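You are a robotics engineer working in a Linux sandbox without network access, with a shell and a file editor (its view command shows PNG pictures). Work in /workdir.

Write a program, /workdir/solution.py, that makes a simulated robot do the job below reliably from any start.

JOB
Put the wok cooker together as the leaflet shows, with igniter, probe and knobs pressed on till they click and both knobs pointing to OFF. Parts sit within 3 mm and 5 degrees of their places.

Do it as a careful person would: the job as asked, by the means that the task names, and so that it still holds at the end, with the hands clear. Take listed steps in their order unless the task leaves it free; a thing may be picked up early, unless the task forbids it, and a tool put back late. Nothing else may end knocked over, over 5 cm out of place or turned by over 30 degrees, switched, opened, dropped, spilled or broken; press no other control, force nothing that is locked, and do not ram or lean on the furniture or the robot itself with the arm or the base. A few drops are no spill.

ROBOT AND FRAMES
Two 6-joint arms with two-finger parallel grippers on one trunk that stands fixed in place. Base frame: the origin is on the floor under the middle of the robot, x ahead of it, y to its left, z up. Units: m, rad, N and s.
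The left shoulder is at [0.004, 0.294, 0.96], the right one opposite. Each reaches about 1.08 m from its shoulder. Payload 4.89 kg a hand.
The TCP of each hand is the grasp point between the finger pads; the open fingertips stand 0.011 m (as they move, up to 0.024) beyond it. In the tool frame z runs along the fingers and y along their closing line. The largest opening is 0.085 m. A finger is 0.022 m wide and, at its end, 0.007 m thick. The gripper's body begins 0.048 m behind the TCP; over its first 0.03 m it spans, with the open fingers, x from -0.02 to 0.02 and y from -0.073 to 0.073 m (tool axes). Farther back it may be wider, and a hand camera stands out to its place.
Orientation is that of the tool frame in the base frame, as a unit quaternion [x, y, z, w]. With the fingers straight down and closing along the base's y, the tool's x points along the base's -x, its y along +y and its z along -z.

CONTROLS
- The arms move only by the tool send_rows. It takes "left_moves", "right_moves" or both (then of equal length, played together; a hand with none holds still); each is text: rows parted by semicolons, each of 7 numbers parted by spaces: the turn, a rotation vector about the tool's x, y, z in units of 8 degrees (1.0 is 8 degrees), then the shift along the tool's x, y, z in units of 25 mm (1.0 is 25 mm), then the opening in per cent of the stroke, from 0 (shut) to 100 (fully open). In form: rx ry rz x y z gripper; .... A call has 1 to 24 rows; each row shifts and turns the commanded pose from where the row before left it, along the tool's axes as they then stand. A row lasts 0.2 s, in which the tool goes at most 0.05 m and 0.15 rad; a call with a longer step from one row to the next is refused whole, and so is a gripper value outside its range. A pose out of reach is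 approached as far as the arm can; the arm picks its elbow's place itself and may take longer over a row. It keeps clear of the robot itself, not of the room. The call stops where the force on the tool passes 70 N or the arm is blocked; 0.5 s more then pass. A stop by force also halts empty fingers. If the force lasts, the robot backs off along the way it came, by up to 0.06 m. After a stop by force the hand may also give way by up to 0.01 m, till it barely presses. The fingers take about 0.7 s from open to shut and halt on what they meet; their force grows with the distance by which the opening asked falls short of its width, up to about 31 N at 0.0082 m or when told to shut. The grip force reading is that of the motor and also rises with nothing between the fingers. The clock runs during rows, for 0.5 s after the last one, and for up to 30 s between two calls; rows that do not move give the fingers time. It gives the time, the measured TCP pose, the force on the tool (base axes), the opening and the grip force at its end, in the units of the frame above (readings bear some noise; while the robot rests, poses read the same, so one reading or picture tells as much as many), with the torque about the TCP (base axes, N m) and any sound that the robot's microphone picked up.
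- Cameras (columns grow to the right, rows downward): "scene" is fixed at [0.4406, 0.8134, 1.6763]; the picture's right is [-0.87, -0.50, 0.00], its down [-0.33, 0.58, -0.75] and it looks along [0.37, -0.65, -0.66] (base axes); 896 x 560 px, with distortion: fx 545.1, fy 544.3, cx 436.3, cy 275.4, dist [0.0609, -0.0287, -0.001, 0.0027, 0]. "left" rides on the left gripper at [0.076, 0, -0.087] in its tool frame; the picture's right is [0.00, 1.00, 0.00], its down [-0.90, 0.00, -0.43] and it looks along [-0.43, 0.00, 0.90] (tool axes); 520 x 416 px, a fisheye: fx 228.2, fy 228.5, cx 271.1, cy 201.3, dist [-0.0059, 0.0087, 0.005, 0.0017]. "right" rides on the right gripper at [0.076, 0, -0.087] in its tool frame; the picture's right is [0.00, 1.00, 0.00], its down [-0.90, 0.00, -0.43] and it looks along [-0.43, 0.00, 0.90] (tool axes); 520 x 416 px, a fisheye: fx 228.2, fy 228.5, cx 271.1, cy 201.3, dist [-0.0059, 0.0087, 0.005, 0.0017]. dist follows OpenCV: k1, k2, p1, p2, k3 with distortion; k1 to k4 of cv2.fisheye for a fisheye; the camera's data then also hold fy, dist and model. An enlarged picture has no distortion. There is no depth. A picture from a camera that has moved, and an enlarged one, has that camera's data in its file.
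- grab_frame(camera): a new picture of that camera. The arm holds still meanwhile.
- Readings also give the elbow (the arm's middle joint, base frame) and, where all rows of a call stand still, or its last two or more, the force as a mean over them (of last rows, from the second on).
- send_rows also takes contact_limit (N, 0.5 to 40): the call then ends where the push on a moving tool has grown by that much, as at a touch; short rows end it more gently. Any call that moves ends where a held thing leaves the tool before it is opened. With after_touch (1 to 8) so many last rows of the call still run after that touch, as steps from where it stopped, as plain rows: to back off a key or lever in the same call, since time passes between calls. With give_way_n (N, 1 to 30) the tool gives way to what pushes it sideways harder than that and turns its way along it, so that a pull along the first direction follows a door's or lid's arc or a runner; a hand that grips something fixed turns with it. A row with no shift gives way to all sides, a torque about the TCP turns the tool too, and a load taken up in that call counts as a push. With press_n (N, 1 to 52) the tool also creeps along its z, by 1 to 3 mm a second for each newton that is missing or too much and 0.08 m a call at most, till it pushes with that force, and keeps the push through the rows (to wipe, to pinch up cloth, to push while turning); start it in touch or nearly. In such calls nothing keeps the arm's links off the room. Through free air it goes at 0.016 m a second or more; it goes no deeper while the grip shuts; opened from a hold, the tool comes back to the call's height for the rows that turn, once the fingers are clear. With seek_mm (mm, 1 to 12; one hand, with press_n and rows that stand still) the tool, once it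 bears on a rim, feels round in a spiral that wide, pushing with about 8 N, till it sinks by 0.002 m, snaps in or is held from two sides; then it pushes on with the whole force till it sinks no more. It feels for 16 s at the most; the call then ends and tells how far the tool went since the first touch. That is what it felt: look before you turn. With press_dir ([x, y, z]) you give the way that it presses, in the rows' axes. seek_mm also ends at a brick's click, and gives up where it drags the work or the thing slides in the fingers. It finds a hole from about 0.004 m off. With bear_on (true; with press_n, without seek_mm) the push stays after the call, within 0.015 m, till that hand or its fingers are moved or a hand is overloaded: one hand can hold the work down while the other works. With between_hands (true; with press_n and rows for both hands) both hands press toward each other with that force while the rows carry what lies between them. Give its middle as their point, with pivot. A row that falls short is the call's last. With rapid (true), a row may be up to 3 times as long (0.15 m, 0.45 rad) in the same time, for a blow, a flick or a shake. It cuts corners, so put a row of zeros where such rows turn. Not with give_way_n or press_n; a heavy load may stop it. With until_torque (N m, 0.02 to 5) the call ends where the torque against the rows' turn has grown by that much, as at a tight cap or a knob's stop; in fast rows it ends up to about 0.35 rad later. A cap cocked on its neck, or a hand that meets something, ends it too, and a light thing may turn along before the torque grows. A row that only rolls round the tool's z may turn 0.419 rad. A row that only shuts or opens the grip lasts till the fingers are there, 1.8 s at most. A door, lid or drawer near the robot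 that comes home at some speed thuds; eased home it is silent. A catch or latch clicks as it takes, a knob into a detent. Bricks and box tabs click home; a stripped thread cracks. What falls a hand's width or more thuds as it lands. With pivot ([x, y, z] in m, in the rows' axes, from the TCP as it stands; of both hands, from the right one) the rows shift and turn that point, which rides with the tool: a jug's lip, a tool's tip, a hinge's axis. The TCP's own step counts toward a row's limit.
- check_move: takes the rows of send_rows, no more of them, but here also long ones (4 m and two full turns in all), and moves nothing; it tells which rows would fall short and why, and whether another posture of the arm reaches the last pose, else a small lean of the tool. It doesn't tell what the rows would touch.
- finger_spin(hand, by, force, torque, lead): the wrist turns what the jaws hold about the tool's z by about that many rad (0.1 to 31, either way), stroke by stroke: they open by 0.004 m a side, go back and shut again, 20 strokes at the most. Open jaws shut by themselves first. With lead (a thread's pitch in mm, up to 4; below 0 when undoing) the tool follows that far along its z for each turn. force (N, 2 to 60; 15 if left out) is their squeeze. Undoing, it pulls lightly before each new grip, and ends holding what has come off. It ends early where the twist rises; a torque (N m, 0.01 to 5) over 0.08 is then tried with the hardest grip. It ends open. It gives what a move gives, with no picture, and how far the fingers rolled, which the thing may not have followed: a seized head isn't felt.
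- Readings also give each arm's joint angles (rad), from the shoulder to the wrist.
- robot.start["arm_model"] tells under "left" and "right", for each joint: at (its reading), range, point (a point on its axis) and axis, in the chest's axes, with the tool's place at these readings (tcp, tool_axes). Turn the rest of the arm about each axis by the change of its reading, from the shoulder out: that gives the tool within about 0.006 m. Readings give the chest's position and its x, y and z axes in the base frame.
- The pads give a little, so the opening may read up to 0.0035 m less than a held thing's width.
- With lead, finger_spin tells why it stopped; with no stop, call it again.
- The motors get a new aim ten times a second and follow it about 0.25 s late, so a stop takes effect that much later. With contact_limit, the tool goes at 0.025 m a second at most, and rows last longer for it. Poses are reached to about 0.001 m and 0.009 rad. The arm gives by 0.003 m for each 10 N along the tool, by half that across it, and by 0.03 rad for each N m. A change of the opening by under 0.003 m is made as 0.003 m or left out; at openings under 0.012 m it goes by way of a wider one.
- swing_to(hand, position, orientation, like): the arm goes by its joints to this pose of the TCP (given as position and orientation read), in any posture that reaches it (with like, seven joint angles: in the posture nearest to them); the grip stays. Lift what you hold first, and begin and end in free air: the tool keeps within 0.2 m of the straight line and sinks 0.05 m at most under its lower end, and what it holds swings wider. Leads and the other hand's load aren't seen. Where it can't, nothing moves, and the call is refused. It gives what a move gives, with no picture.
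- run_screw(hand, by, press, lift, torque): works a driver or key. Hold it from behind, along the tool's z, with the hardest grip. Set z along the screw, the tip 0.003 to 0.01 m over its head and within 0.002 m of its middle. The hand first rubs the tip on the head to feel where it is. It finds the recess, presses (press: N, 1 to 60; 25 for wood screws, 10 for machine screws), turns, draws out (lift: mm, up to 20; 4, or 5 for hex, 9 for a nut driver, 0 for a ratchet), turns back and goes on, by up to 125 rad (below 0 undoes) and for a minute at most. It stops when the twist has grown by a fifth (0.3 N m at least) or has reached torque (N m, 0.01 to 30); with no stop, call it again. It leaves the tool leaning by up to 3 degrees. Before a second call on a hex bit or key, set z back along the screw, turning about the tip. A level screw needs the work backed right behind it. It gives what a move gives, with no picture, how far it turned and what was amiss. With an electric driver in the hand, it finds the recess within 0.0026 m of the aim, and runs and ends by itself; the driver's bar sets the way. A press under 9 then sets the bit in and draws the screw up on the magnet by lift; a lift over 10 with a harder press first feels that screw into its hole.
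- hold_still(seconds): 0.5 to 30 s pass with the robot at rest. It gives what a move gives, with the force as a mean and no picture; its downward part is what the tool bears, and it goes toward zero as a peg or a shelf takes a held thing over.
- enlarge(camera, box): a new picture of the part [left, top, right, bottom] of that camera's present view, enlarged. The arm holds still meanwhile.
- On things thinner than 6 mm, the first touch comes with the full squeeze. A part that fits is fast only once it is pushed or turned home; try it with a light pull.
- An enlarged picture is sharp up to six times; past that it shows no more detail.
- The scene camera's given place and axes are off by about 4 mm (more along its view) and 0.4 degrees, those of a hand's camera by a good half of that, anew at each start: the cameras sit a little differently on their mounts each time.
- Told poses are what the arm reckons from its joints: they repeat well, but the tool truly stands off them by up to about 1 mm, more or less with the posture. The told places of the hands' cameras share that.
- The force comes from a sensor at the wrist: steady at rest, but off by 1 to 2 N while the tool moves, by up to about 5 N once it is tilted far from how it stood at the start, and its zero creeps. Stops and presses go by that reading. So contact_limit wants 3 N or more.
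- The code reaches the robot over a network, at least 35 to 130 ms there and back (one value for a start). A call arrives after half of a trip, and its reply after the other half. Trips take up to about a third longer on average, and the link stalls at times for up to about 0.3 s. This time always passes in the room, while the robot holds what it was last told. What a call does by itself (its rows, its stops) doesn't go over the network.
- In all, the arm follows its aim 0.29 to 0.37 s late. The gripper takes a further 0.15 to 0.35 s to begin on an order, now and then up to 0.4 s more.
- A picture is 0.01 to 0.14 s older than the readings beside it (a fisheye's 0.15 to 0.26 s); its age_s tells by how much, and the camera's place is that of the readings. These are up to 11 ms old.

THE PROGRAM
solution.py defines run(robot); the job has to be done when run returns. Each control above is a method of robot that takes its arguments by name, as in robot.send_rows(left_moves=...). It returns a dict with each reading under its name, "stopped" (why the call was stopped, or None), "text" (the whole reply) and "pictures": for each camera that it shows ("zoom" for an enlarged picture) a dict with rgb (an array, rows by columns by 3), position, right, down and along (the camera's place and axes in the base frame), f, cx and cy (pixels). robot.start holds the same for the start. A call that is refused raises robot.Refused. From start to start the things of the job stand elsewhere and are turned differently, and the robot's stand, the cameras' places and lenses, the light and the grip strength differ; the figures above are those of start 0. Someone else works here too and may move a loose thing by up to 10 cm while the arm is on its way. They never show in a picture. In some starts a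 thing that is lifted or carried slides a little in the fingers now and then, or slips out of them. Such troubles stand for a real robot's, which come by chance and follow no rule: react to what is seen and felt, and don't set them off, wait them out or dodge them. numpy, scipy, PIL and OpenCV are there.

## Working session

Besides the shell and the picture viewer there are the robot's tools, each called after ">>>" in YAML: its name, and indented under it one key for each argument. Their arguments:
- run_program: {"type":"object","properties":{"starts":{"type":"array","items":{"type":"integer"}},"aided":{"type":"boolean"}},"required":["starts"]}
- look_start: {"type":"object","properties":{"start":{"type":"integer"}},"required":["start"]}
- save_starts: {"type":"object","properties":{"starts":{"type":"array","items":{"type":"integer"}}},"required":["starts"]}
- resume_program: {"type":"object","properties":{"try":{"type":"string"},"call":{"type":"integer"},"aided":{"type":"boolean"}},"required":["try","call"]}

Start 0 reads:
clock: 0.0
left_position: [0.4657, 0.0911, 1.2021]
left_orientation: [0.001, 1.0, 0.0, 0.0]
left_force: [0.0, 0.0, 0.0]
left_ft_torque: [0.0, 0.0, 0.0]
left_opening: 0.0853
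left_grip_force: 0.0
left_joint angles: [0.421, 0.04, 0.0, 1.379, 1.419, 1.571, 0.421]
left_elbow: [0.0731, 0.407, 1.3849]
right_position: [0.5114, -0.2309, 1.2237]
right_orientation: [0.0, 1.0, 0.0, -0.001]
right_force: [0.0, 0.0, 0.0]
right_ft_torque: [0.0, 0.0, 0.0]
right_opening: 0.0853
right_grip_force: 0.0
right_joint angles: [0.12, -0.03, 0.0, 1.391, 1.36, 1.571, 0.119]
right_elbow: [0.047, -0.415, 1.385]
chest position: [-0.0002, 0.0001, 0.9601]
chest axes: [[1.0, -0.0002, 0.0], [0.0002, 1.0, 0.0], [0.0, 0.0, 1.0]]
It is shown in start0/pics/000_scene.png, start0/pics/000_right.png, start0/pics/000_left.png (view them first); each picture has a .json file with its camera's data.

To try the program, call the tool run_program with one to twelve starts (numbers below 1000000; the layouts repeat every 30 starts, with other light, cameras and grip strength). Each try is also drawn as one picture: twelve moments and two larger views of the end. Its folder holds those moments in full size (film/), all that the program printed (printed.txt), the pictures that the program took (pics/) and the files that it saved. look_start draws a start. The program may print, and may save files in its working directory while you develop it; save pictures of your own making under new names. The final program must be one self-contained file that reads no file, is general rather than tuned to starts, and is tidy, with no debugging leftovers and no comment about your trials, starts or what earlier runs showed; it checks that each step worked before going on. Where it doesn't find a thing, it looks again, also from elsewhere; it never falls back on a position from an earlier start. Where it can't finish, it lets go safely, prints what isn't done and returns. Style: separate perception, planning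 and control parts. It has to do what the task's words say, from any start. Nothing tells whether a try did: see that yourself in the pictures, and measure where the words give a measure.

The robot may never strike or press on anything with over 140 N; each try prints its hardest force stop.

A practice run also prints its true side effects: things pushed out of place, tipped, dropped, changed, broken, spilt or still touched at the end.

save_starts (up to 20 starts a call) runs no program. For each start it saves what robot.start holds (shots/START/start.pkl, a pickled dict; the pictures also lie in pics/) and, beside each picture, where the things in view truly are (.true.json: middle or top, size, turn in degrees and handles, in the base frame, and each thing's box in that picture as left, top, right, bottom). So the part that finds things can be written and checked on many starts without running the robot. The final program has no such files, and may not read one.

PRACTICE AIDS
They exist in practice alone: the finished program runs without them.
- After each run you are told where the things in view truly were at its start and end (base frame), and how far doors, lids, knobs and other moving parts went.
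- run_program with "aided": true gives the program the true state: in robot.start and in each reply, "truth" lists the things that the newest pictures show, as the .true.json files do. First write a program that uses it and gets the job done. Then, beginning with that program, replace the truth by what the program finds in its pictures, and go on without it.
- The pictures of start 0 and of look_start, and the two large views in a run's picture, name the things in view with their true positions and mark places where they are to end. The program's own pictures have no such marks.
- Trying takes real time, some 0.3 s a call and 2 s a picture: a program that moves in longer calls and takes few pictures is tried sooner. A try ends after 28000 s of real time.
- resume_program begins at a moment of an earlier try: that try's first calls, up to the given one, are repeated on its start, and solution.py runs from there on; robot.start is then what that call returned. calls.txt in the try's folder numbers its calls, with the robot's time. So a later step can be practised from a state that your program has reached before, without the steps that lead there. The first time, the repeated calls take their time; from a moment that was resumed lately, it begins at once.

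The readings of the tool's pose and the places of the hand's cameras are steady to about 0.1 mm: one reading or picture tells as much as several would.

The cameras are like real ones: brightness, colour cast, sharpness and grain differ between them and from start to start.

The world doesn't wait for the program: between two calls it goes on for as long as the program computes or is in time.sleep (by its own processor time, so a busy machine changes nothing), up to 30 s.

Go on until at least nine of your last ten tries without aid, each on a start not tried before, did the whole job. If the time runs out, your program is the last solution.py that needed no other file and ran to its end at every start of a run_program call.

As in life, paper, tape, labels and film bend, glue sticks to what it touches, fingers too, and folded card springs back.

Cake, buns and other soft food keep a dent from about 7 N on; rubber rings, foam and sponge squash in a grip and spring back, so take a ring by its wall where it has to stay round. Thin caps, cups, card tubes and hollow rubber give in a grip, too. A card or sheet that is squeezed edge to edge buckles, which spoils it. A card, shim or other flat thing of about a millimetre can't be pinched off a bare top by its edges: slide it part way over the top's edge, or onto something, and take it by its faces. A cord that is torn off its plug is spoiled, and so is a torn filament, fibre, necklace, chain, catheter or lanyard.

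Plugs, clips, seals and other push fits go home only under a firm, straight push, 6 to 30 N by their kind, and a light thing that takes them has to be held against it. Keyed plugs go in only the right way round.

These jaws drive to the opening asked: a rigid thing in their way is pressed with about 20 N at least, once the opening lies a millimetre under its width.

```bash
cd /workdir; ls -laR . | head -50; cat start0/pics/*.json; nproc; free -g; python3 -c "import cv2, scipy, numpy; print(cv2.__version__, scipy.__version__, numpy.__version__)"; pip list 2>/dev/null
```

```text
.:
total 16
drwxr-xr-x  4 agent agent 4096 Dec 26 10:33 .
drwxr-xr-x 22 root  root  4096 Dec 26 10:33 ..
drwxr-xr-x  2 agent agent 4096 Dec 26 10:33 pics
drwxr-xr-x  3 agent agent 4096 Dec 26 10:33 start0

./pics:
total 8
drwxr-xr-x 2 agent agent 4096 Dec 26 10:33 .
drwxr-xr-x 4 agent agent 4096 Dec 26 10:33 ..

./start0:
total 12
drwxr-xr-x 3 agent agent 4096 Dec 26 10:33 .
drwxr-xr-x 4 agent agent 4096 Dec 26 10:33 ..
drwxr-xr-x 2 agent agent 4096 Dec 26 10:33 pics

./start0/pics:
total 1472
drwxr-xr-x 2 agent agent   4096 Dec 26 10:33 .
drwxr-xr-x 3 agent agent   4096 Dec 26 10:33 ..
-rw-r--r-- 1 agent agent    272 Jan  1  1970 000_left.json
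-rw-r--r-- 1 agent agent 294160 Jan  1  1970 000_left.png
-rw-r--r-- 1 agent agent    268 Jan  1  1970 000_right.json
-rw-r--r-- 1 agent agent 293904 Jan  1  1970 000_right.png
-rw-r--r-- 1 agent agent    276 Jan  1  1970 000_scene.json
-rw-r--r-- 1 agent agent 894972 Jan  1  1970 000_scene.png
{"position": [0.3907, 0.0913, 1.2893], "right": [0.0013, 1.0, -0.0003], "down": [0.9028, -0.0011, 0.4301], "along": [0.4301, -0.0009, -0.9028], "f": 228.2, "cx": 271.1, "cy": 201.3, "fy": 228.5, "dist": [-0.0059, 0.0087, 0.005, 0.0017], "model": "fisheye", "age_s": 0.199}{"position": [0.4357, -0.2309, 1.3105], "right": [-0.0001, 1.0, 0.0], "down": [0.9037, 0.0001, 0.4281], "along": [0.4281, 0.0001, -0.9037], "f": 228.2, "cx": 271.1, "cy": 201.3, "fy": 228.5, "dist": [-0.0059, 0.0087, 0.005, 0.0017], "model": "fisheye", "age_s": 0.218}{"position": [0.4406, 0.8134, 1.6763], "right": [-0.8673, -0.4979, 0.0], "down": [-0.3304, 0.5756, -0.748], "along": [0.3724, -0.6487, -0.6637], "f": 545.1, "cx": 436.3, "cy": 275.4, "fy": 544.3, "dist": [0.0609, -0.0287, -0.001, 0.0027, 0], "model": "radial", "age_s": 0.072}2
               total        used        free      shared  buff/cache   available
Mem:               3           0           3           0           0           3
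Swap:              0           0           0
4.12.0 1.16.1 2.3.5
```

View /workdir/start0/pics/000_scene.png

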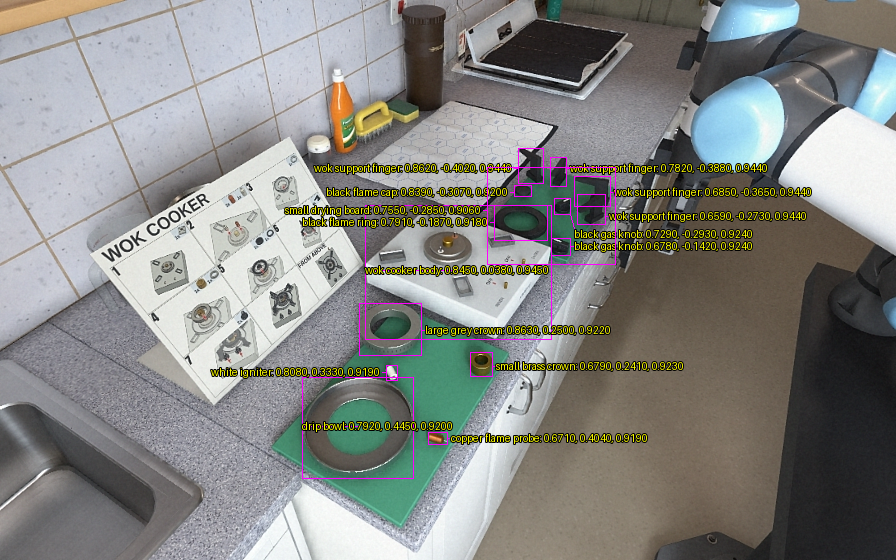

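View /workdir/start0/pics/000_right.png

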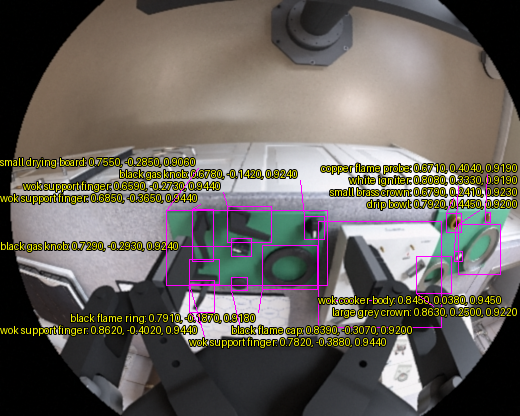

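View /workdir/start0/pics/000_left.png

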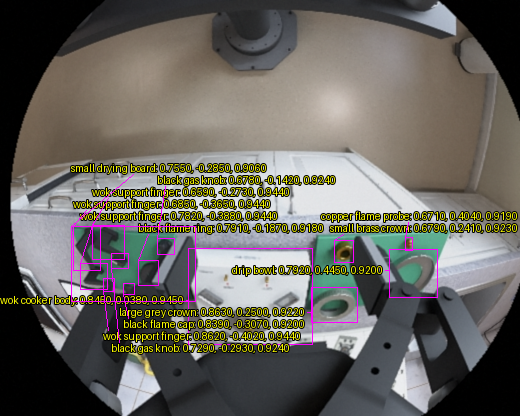

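>>> save_starts:
  starts: [0,1,2,3,4,5,6,7,8,9,10,11,12,13,14,15,16,17,18,19]

```text
shots/0: start.pkl, pics/000_scene.true.json, pics/000_right.true.json, pics/000_left.true.json
shots/1: start.pkl, pics/000_scene.true.json, pics/000_right.true.json, pics/000_left.true.json
shots/2: start.pkl, pics/000_scene.true.json, pics/000_right.true.json, pics/000_left.true.json
shots/3: start.pkl, pics/000_scene.true.json, pics/000_right.true.json, pics/000_left.true.json
shots/4: start.pkl, pics/000_scene.true.json, pics/000_right.true.json, pics/000_left.true.json
shots/5: start.pkl, pics/000_scene.true.json, pics/000_right.true.json, pics/000_left.true.json
shots/6: start.pkl, pics/000_scene.true.json, pics/000_right.true.json, pics/000_left.true.json
shots/7: start.pkl, pics/000_scene.true.json, pics/000_right.true.json, pics/000_left.true.json
shots/8: start.pkl, pics/000_scene.true.json, pics/000_right.true.json, pics/000_left.true.json
shots/9: start.pkl, pics/000_scene.true.json, pics/000_right.true.json, pics/000_left.true.json
shots/10: start.pkl, pics/000_scene.true.json, pics/000_right.true.json, pics/000_left.true.json
shots/11: start.pkl, pics/000_scene.true.json, pics/000_right.true.json, pics/000_left.true.json
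shots/12: start.pkl, pics/000_scene.true.json, pics/000_right.true.json, pics/000_left.true.json
shots/13: start.pkl, pics/000_scene.true.json, pics/000_right.true.json, pics/000_left.true.json
shots/14: start.pkl, pics/000_scene.true.json, pics/000_right.true.json, pics/000_left.true.json
shots/15: start.pkl, pics/000_scene.true.json, pics/000_right.true.json, pics/000_left.true.json
shots/16: start.pkl, pics/000_scene.true.json, pics/000_right.true.json, pics/000_left.true.json
shots/17: start.pkl, pics/000_scene.true.json, pics/000_right.true.json, pics/000_left.true.json
shots/18: start.pkl, pics/000_scene.true.json, pics/000_right.true.json, pics/000_left.true.json
shots/19: start.pkl, pics/000_scene.true.json, pics/000_right.true.json, pics/000_left.true.json
```

```bash
cd /workdir; ls -R shots | head -30; cat shots/0/pics/*scene.true.json
```

```text
shots:
0
1
10
11
12
13
14
15
16
17
18
19
2
3
4
5
6
7
8
9

shots/0:
pics
start.pkl

shots/0/pics:
000_left.json
000_left.png
000_left.true.json
{"time_s": 0.0, "things": [{"name": "wok cooker body", "centre": [0.845, 0.038, 0.945], "size": [0.25, 0.324, 0.091], "yaw": -91.0, "tilt": 0, "foot_top_z": [0.9, 0.991], "box": [365, 205, 551, 339]}, {"name": "drip bowl", "centre": [0.792, 0.445, 0.92], "size": [0.172, 0.172, 0.016], "yaw": -90.0, "tilt": 0, "foot_top_z": [0.912, 0.928], "box": [302, 377, 413, 478]}, {"name": "large grey crown", "centre": [0.863, 0.25, 0.922], "size": [0.114, 0.114, 0.02], "yaw": 179.0, "tilt": 0, "foot_top_z": [0.912, 0.932], "box": [359, 303, 421, 355]}, {"name": "small brass crown", "centre": [0.679, 0.241, 0.923], "size": [0.038, 0.038, 0.022], "yaw": -128.0, "tilt": 0, "foot_top_z": [0.912, 0.934], "box": [470, 352, 492, 376]}, {"name": "black flame ring", "centre": [0.791, -0.187, 0.918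], "size": [0.123, 0.123, 0.012], "yaw": -90.0, "tilt": 0, "foot_top_z": [0.912, 0.924], "box": [494, 205, 547, 240]}, {"name": "black flame cap", "centre": [0.839, -0.307, 0.92], "size": [0.039, 0.039, 0.016], "yaw": -94.0, "tilt": 0, "foot_top_z": [0.912, 0.928], "box": [514, 185, 531, 196]}, {"name": "wok support finger", "centre": [0.862, -0.402, 0.944], "size": [0.088, 0.02, 0.064], "yaw": 151.0, "tilt": 0, "foot_top_z": [0.912, 0.976], "box": [518, 148, 543, 183]}, {"name": "wok support finger", "centre": [0.782, -0.388, 0.944], "size": [0.088, 0.02, 0.064], "yaw": -90.0, "tilt": 0, "foot_top_z": [0.912, 0.976], "box": [550, 157, 566, 186]}, {"name": "wok support finger", "centre": [0.685, -0.365, 0.944], "size": [0.088, 0.02, 0.064], "yaw": -173.0, "tilt": 0, "foot_top_z": [0.912, 0.976], "box": [574, 176, 610, 206]}, {"name": "wok support finger", "centre": [0.659, -0.273, 0.944], "size": [0.088, 0.02, 0.064], "yaw": -112.0, "tilt": 0, "foot_top_z": [0.912, 0.976], "box": [577, 194, 605, 224]}, {"name": "white igniter", "centre": [0.808, 0.333, 0.919], "size": [0.014, 0.014, 0.028], "yaw": 148.0, "tilt": 90, "foot_top_z": [0.912, 0.926], "box": [386, 365, 397, 380]}, {"name": "copper flame probe", "centre": [0.671, 0.404, 0.919], "size": [0.014, 0.014, 0.028], "yaw": 6.0, "tilt": 90, "foot_top_z": [0.912, 0.926], "box": [428, 432, 447, 444]}, {"name": "black gas knob", "centre": [0.678, -0.142, 0.924], "size": [0.038, 0.038, 0.024], "yaw": -90.0, "tilt": 0, "foot_top_z": [0.912, 0.936], "box": [551, 238, 570, 255]}, {"name": "black gas knob", "centre": [0.729, -0.293, 0.924], "size": [0.038, 0.038, 0.024], "yaw": 158.0, "tilt": 0, "foot_top_z": [0.912, 0.936], "box": [554, 198, 570, 214]}, {"name": "small drying board", "centre": [0.755, -0.285, 0.906], "size": [0.34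, 0.21, 0.012], "yaw": -90.0, "tilt": 0, "foot_top_z": [0.9, 0.912], "box": [487, 167, 615, 264]}]}
```

>>> save_starts:
  starts: [20,21,22,23,24,25,26,27,28,29]

```text
shots/20: start.pkl, pics/000_scene.true.json, pics/000_right.true.json, pics/000_left.true.json
shots/21: start.pkl, pics/000_scene.true.json, pics/000_right.true.json, pics/000_left.true.json
shots/22: start.pkl, pics/000_scene.true.json, pics/000_right.true.json, pics/000_left.true.json
shots/23: start.pkl, pics/000_scene.true.json, pics/000_right.true.json, pics/000_left.true.json
shots/24: start.pkl, pics/000_scene.true.json, pics/000_right.true.json, pics/000_left.true.json
shots/25: start.pkl, pics/000_scene.true.json, pics/000_right.true.json, pics/000_left.true.json
shots/26: start.pkl, pics/000_scene.true.json, pics/000_right.true.json, pics/000_left.true.json
shots/27: start.pkl, pics/000_scene.true.json, pics/000_right.true.json, pics/000_left.true.json
shots/28: start.pkl, pics/000_scene.true.json, pics/000_right.true.json, pics/000_left.true.json
shots/29: start.pkl, pics/000_scene.true.json, pics/000_right.true.json, pics/000_left.true.json
```

```bash
cd /workdir; python3 -c "
import pickle,pprint
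s=pickle.load(open('shots/0/start.pkl','rb'))
for k,v in s.items():
    if k=='pictures':
        for c,p in v.items(): print(c,{a:(b if a!='rgb' else b.shape) for a,b in p.items()})
    else: print(k, ':', v)
"
python3 - <<'E'
import cv2,numpy as np
ims=[cv2.imread(f'/workdir/shots/{i}/pics/000_scene.png') for i in range(1,7)]
print([i.shape for i in ims])
cv2.imwrite('/tmp/m.png',np.vstack([np.hstack(ims[i:i+2]) for i in (0,2,4)]))
E
```

```text
stopped : None
text : clock: 0.0
left_position: [0.4657, 0.0911, 1.2021]
left_orientation: [0.001, 1.0, 0.0, 0.0]
left_force: [0.0, 0.0, 0.0]
left_ft_torque: [0.0, 0.0, 0.0]
left_opening: 0.0853
left_grip_force: 0.0
left_joint angles: [0.421, 0.04, 0.0, 1.379, 1.419, 1.571, 0.421]
left_elbow: [0.0731, 0.407, 1.3849]
right_position: [0.5114, -0.2309, 1.2237]
right_orientation: [0.0, 1.0, 0.0, -0.001]
right_force: [0.0, 0.0, 0.0]
right_ft_torque: [0.0, 0.0, 0.0]
right_opening: 0.0853
right_grip_force: 0.0
right_joint angles: [0.12, -0.03, 0.0, 1.391, 1.36, 1.571, 0.119]
right_elbow: [0.047, -0.415, 1.385]
chest position: [-0.0002, 0.0001, 0.9601]
chest axes: [[1.0, -0.0002, 0.0], [0.0002, 1.0, 0.0], [0.0, 0.0, 1.0]]
clock : 0.0
left_position : [0.4657, 0.0911, 1.2021]
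left_orientation : [0.001, 1.0, 0.0, 0.0]
left_force : [0.0, 0.0, 0.0]
left_ft_torque : [0.0, 0.0, 0.0]
left_opening : 0.0853
left_grip_force : 0.0
left_joint angles : [0.421, 0.04, 0.0, 1.379, 1.419, 1.571, 0.421]
left_elbow : [0.0731, 0.407, 1.3849]
right_position : [0.5114, -0.2309, 1.2237]
right_orientation : [0.0, 1.0, 0.0, -0.001]
right_force : [0.0, 0.0, 0.0]
right_ft_torque : [0.0, 0.0, 0.0]
right_opening : 0.0853
right_grip_force : 0.0
right_joint angles : [0.12, -0.03, 0.0, 1.391, 1.36, 1.571, 0.119]
right_elbow : [0.047, -0.415, 1.385]
chest position : [-0.0002, 0.0001, 0.9601]
chest axes : [[1.0, -0.0002, 0.0], [0.0002, 1.0, 0.0], [0.0, 0.0, 1.0]]
scene {'position': array([0.4406, 0.8134, 1.6763]), 'right': array([-0.8673, -0.4979,  0.    ]), 'down': array([-0.3304,  0.5756, -0.748 ]), 'along': array([ 0.3724, -0.6487, -0.6637]), 'f': 545.1, 'cx': 436.3, 'cy': 275.4, 'fy': 544.3, 'dist': array([ 0.0609, -0.0287, -0.001 ,  0.0027,  0.    ]), 'model': 'radial', 'age_s': 0.072, 'rgb': (560, 896, 3)}
right {'position': array([ 0.4357, -0.2309,  1.3105]), 'right': array([-1.e-04,  1.e+00,  0.e+00]), 'down': array([9.037e-01, 1.000e-04, 4.281e-01]), 'along': array([ 4.281e-01,  1.000e-04, -9.037e-01]), 'f': 228.2, 'cx': 271.1, 'cy': 201.3, 'fy': 228.5, 'dist': array([-0.0059,  0.0087,  0.005 ,  0.0017]), 'model': 'fisheye', 'age_s': 0.218, 'rgb': (416, 520, 3)}
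left {'position': array([0.3907, 0.0913, 1.2893]), 'right': array([ 1.3e-03,  1.0e+00, -3.0e-04]), 'down': array([ 0.9028, -0.0011,  0.4301]), 'along': array([ 4.301e-01, -9.000e-04, -9.028e-01]), 'f': 228.2, 'cx': 271.1, 'cy': 201.3, 'fy': 228.5, 'dist': array([-0.0059,  0.0087,  0.005 ,  0.0017]), 'model': 'fisheye', 'age_s': 0.199, 'rgb': (416, 520, 3)}
arm_model : {'left': {'at': [0.42132, 0.04032, 0.0, 1.37846, 1.41878, 1.57045, 0.42045], 'range': [[-2.96706, 2.96706], [-1.65806, 1.95477], [0.0, 0.0], [0.03491, 2.86234], [-1.15192, 4.76475], [-2.96706, 2.96706], [-3.05433, 3.05433]], 'point': [[0.06, 0.42, 0.0], [0.0036, 0.2941, 0.0], [0.0036, 0.2941, 0.0], [0.0728, 0.4066, 0.4247], [0.4264, 0.2481, 0.484], [0.3744, 0.1322, 0.484], [0.4656, 0.0913, 0.384]], 'axis': [[0.0, 0.0, -1.0], [0.409, 0.9125, 0.0], [0.0, 0.0, 0.0], [0.409, 0.9125, 0.0], [-0.409, -0.9125, 0.0], [0.9125, -0.409, -0.0001], [0.0002, 0.0003, 1.0]], 'slides': [False, False, False, False, False, False, False], 'tcp': [0.4656, 0.0912, 0.242], 'tool_axes': [[-1.0, 0.0009, 0.0002], [0.0009, 1.0, -0.0003], [-0.0002, -0.0003, -1.0]]}, 'right': {'at': [0.11973, -0.02915, 0.0, 1.39155, 1.35979, 1.57045, 0.11921], 'range': [[-2.96706, 2.96706], [-1.65806, 1.95477], [0.0, 0.0], [0.03491, 2.86234], [-1.15192, 4.76475], [-2.96706, 2.96706], [-3.05433, 3.05433]], 'point': [[0.06, -0.42, 0.0], [0.0435, -0.283, 0.0], [0.0435, -0.283, 0.0], [0.0468, -0.4145, 0.4248], [0.4276, -0.3687, 0.5059], [0.4125, -0.2427, 0.5059], [0.5115, -0.2307, 0.4057]], 'axis': [[0.0, 0.0, 1.0], [-0.1194, 0.9928, 0.0], [0.0, 0.0, 0.0], [-0.1194, 0.9928, 0.0], [0.1194, -0.9928, 0.0], [-0.9928, -0.1194, 0.0025], [-0.0026, 0.0001, -1.0]], 'slides': [False, False, False, False, False, False, False], 'tcp': [0.5111, -0.2307, 0.2636], 'tool_axes':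 [[-1.0, -0.0004, 0.0026], [-0.0004, 1.0, 0.0001], [-0.0026, 0.0001, -1.0]]}}
[(560, 896, 3), (560, 896, 3), (560, 896, 3), (560, 896, 3), (560, 896, 3), (560, 896, 3)]
```

View /tmp/m.png

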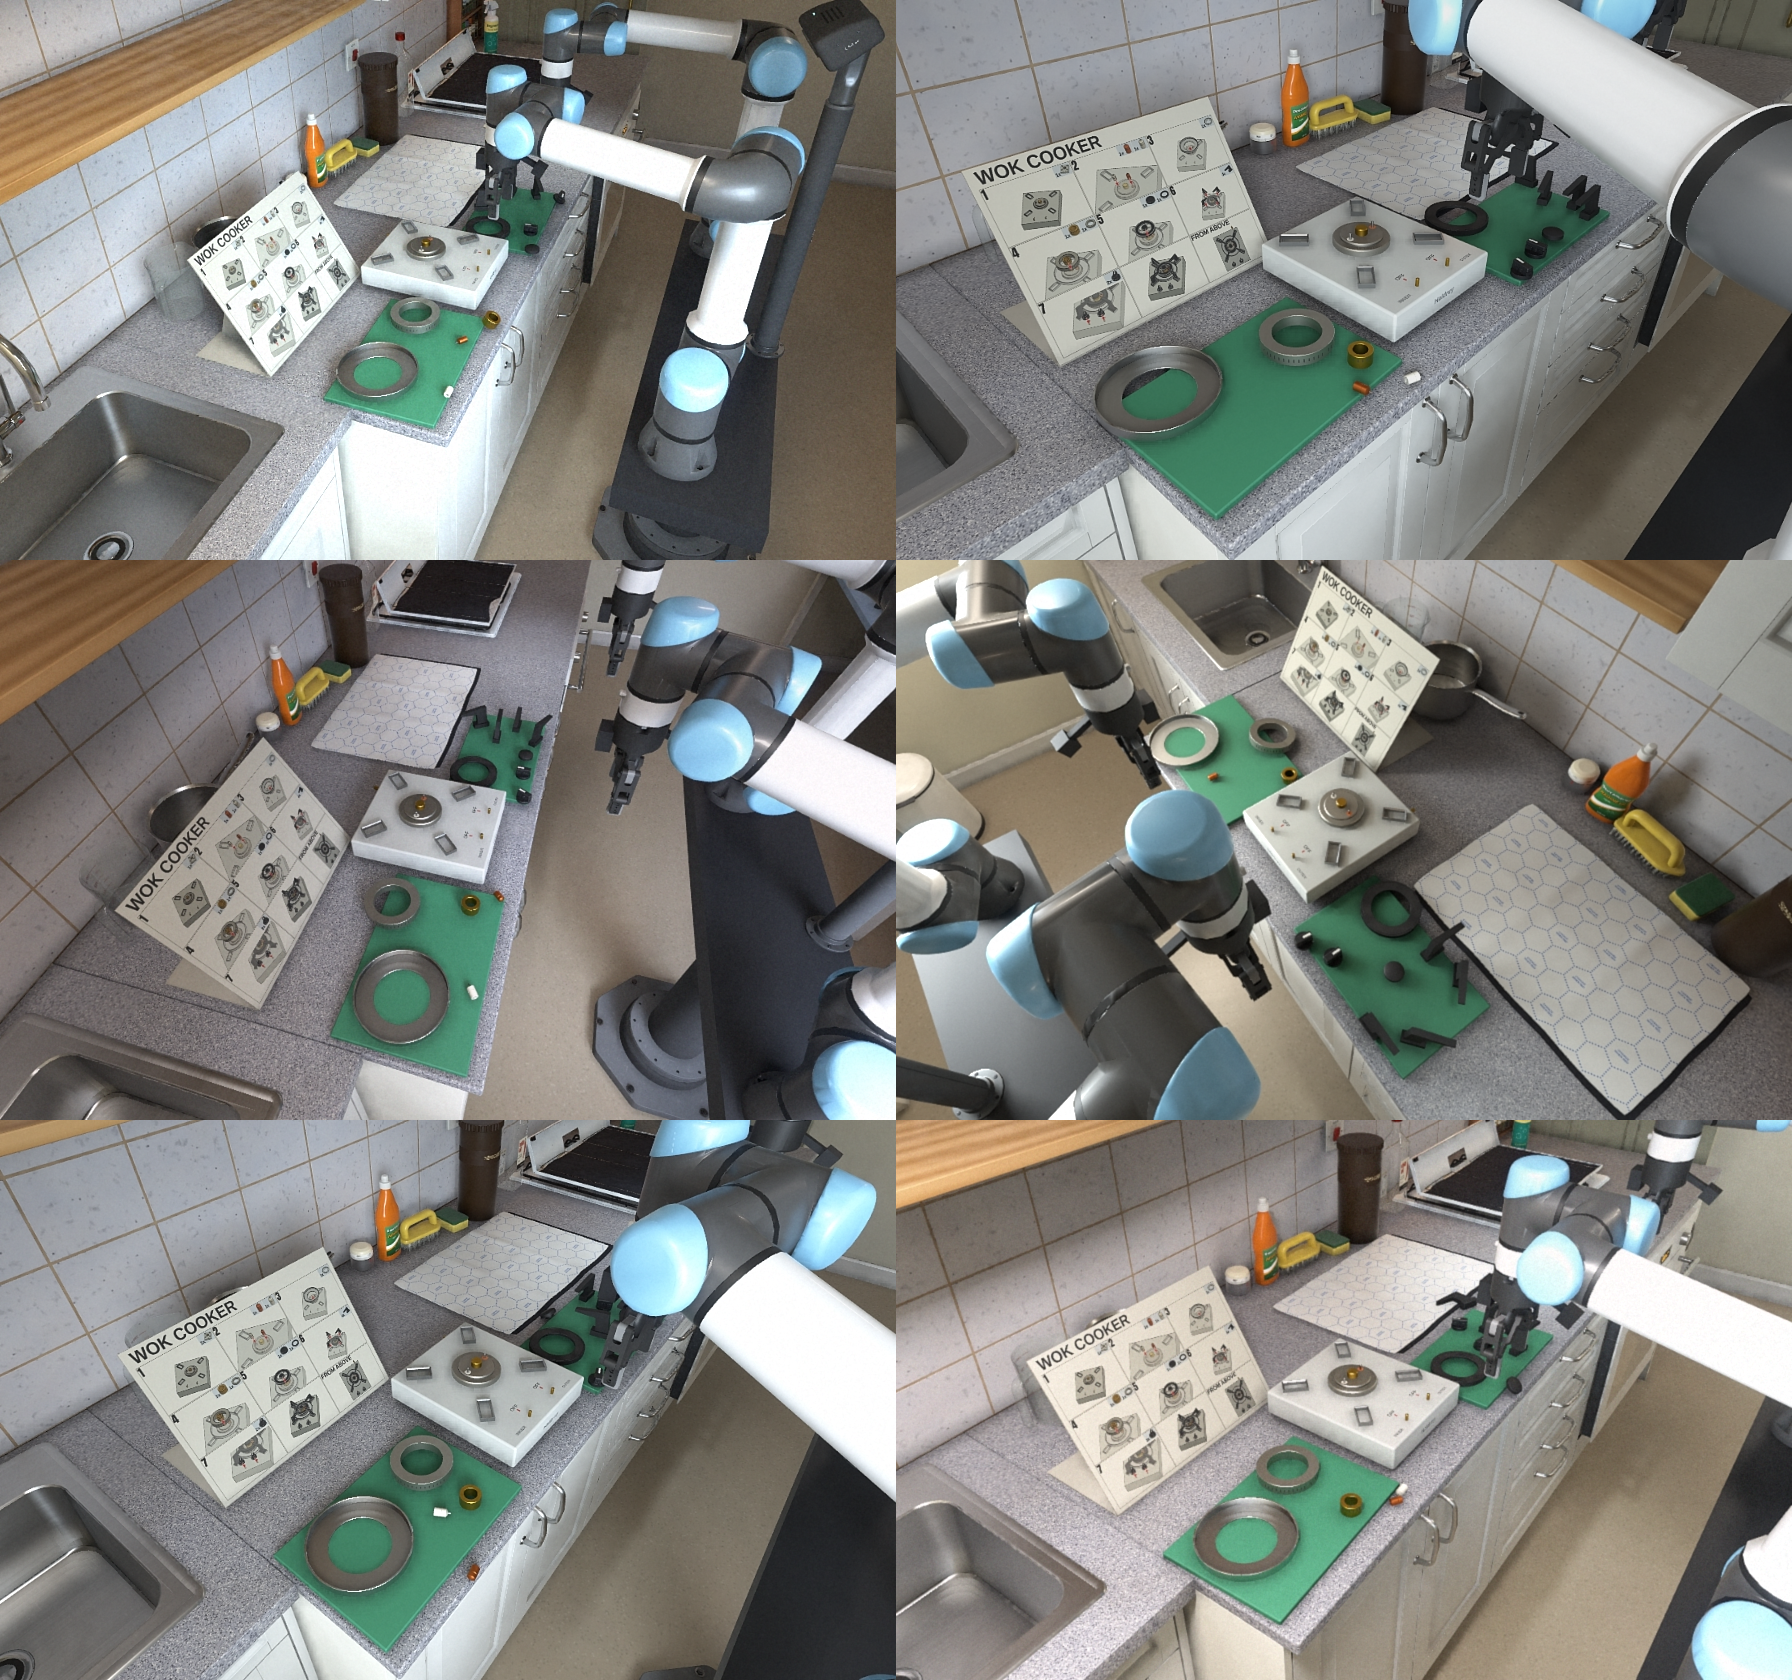

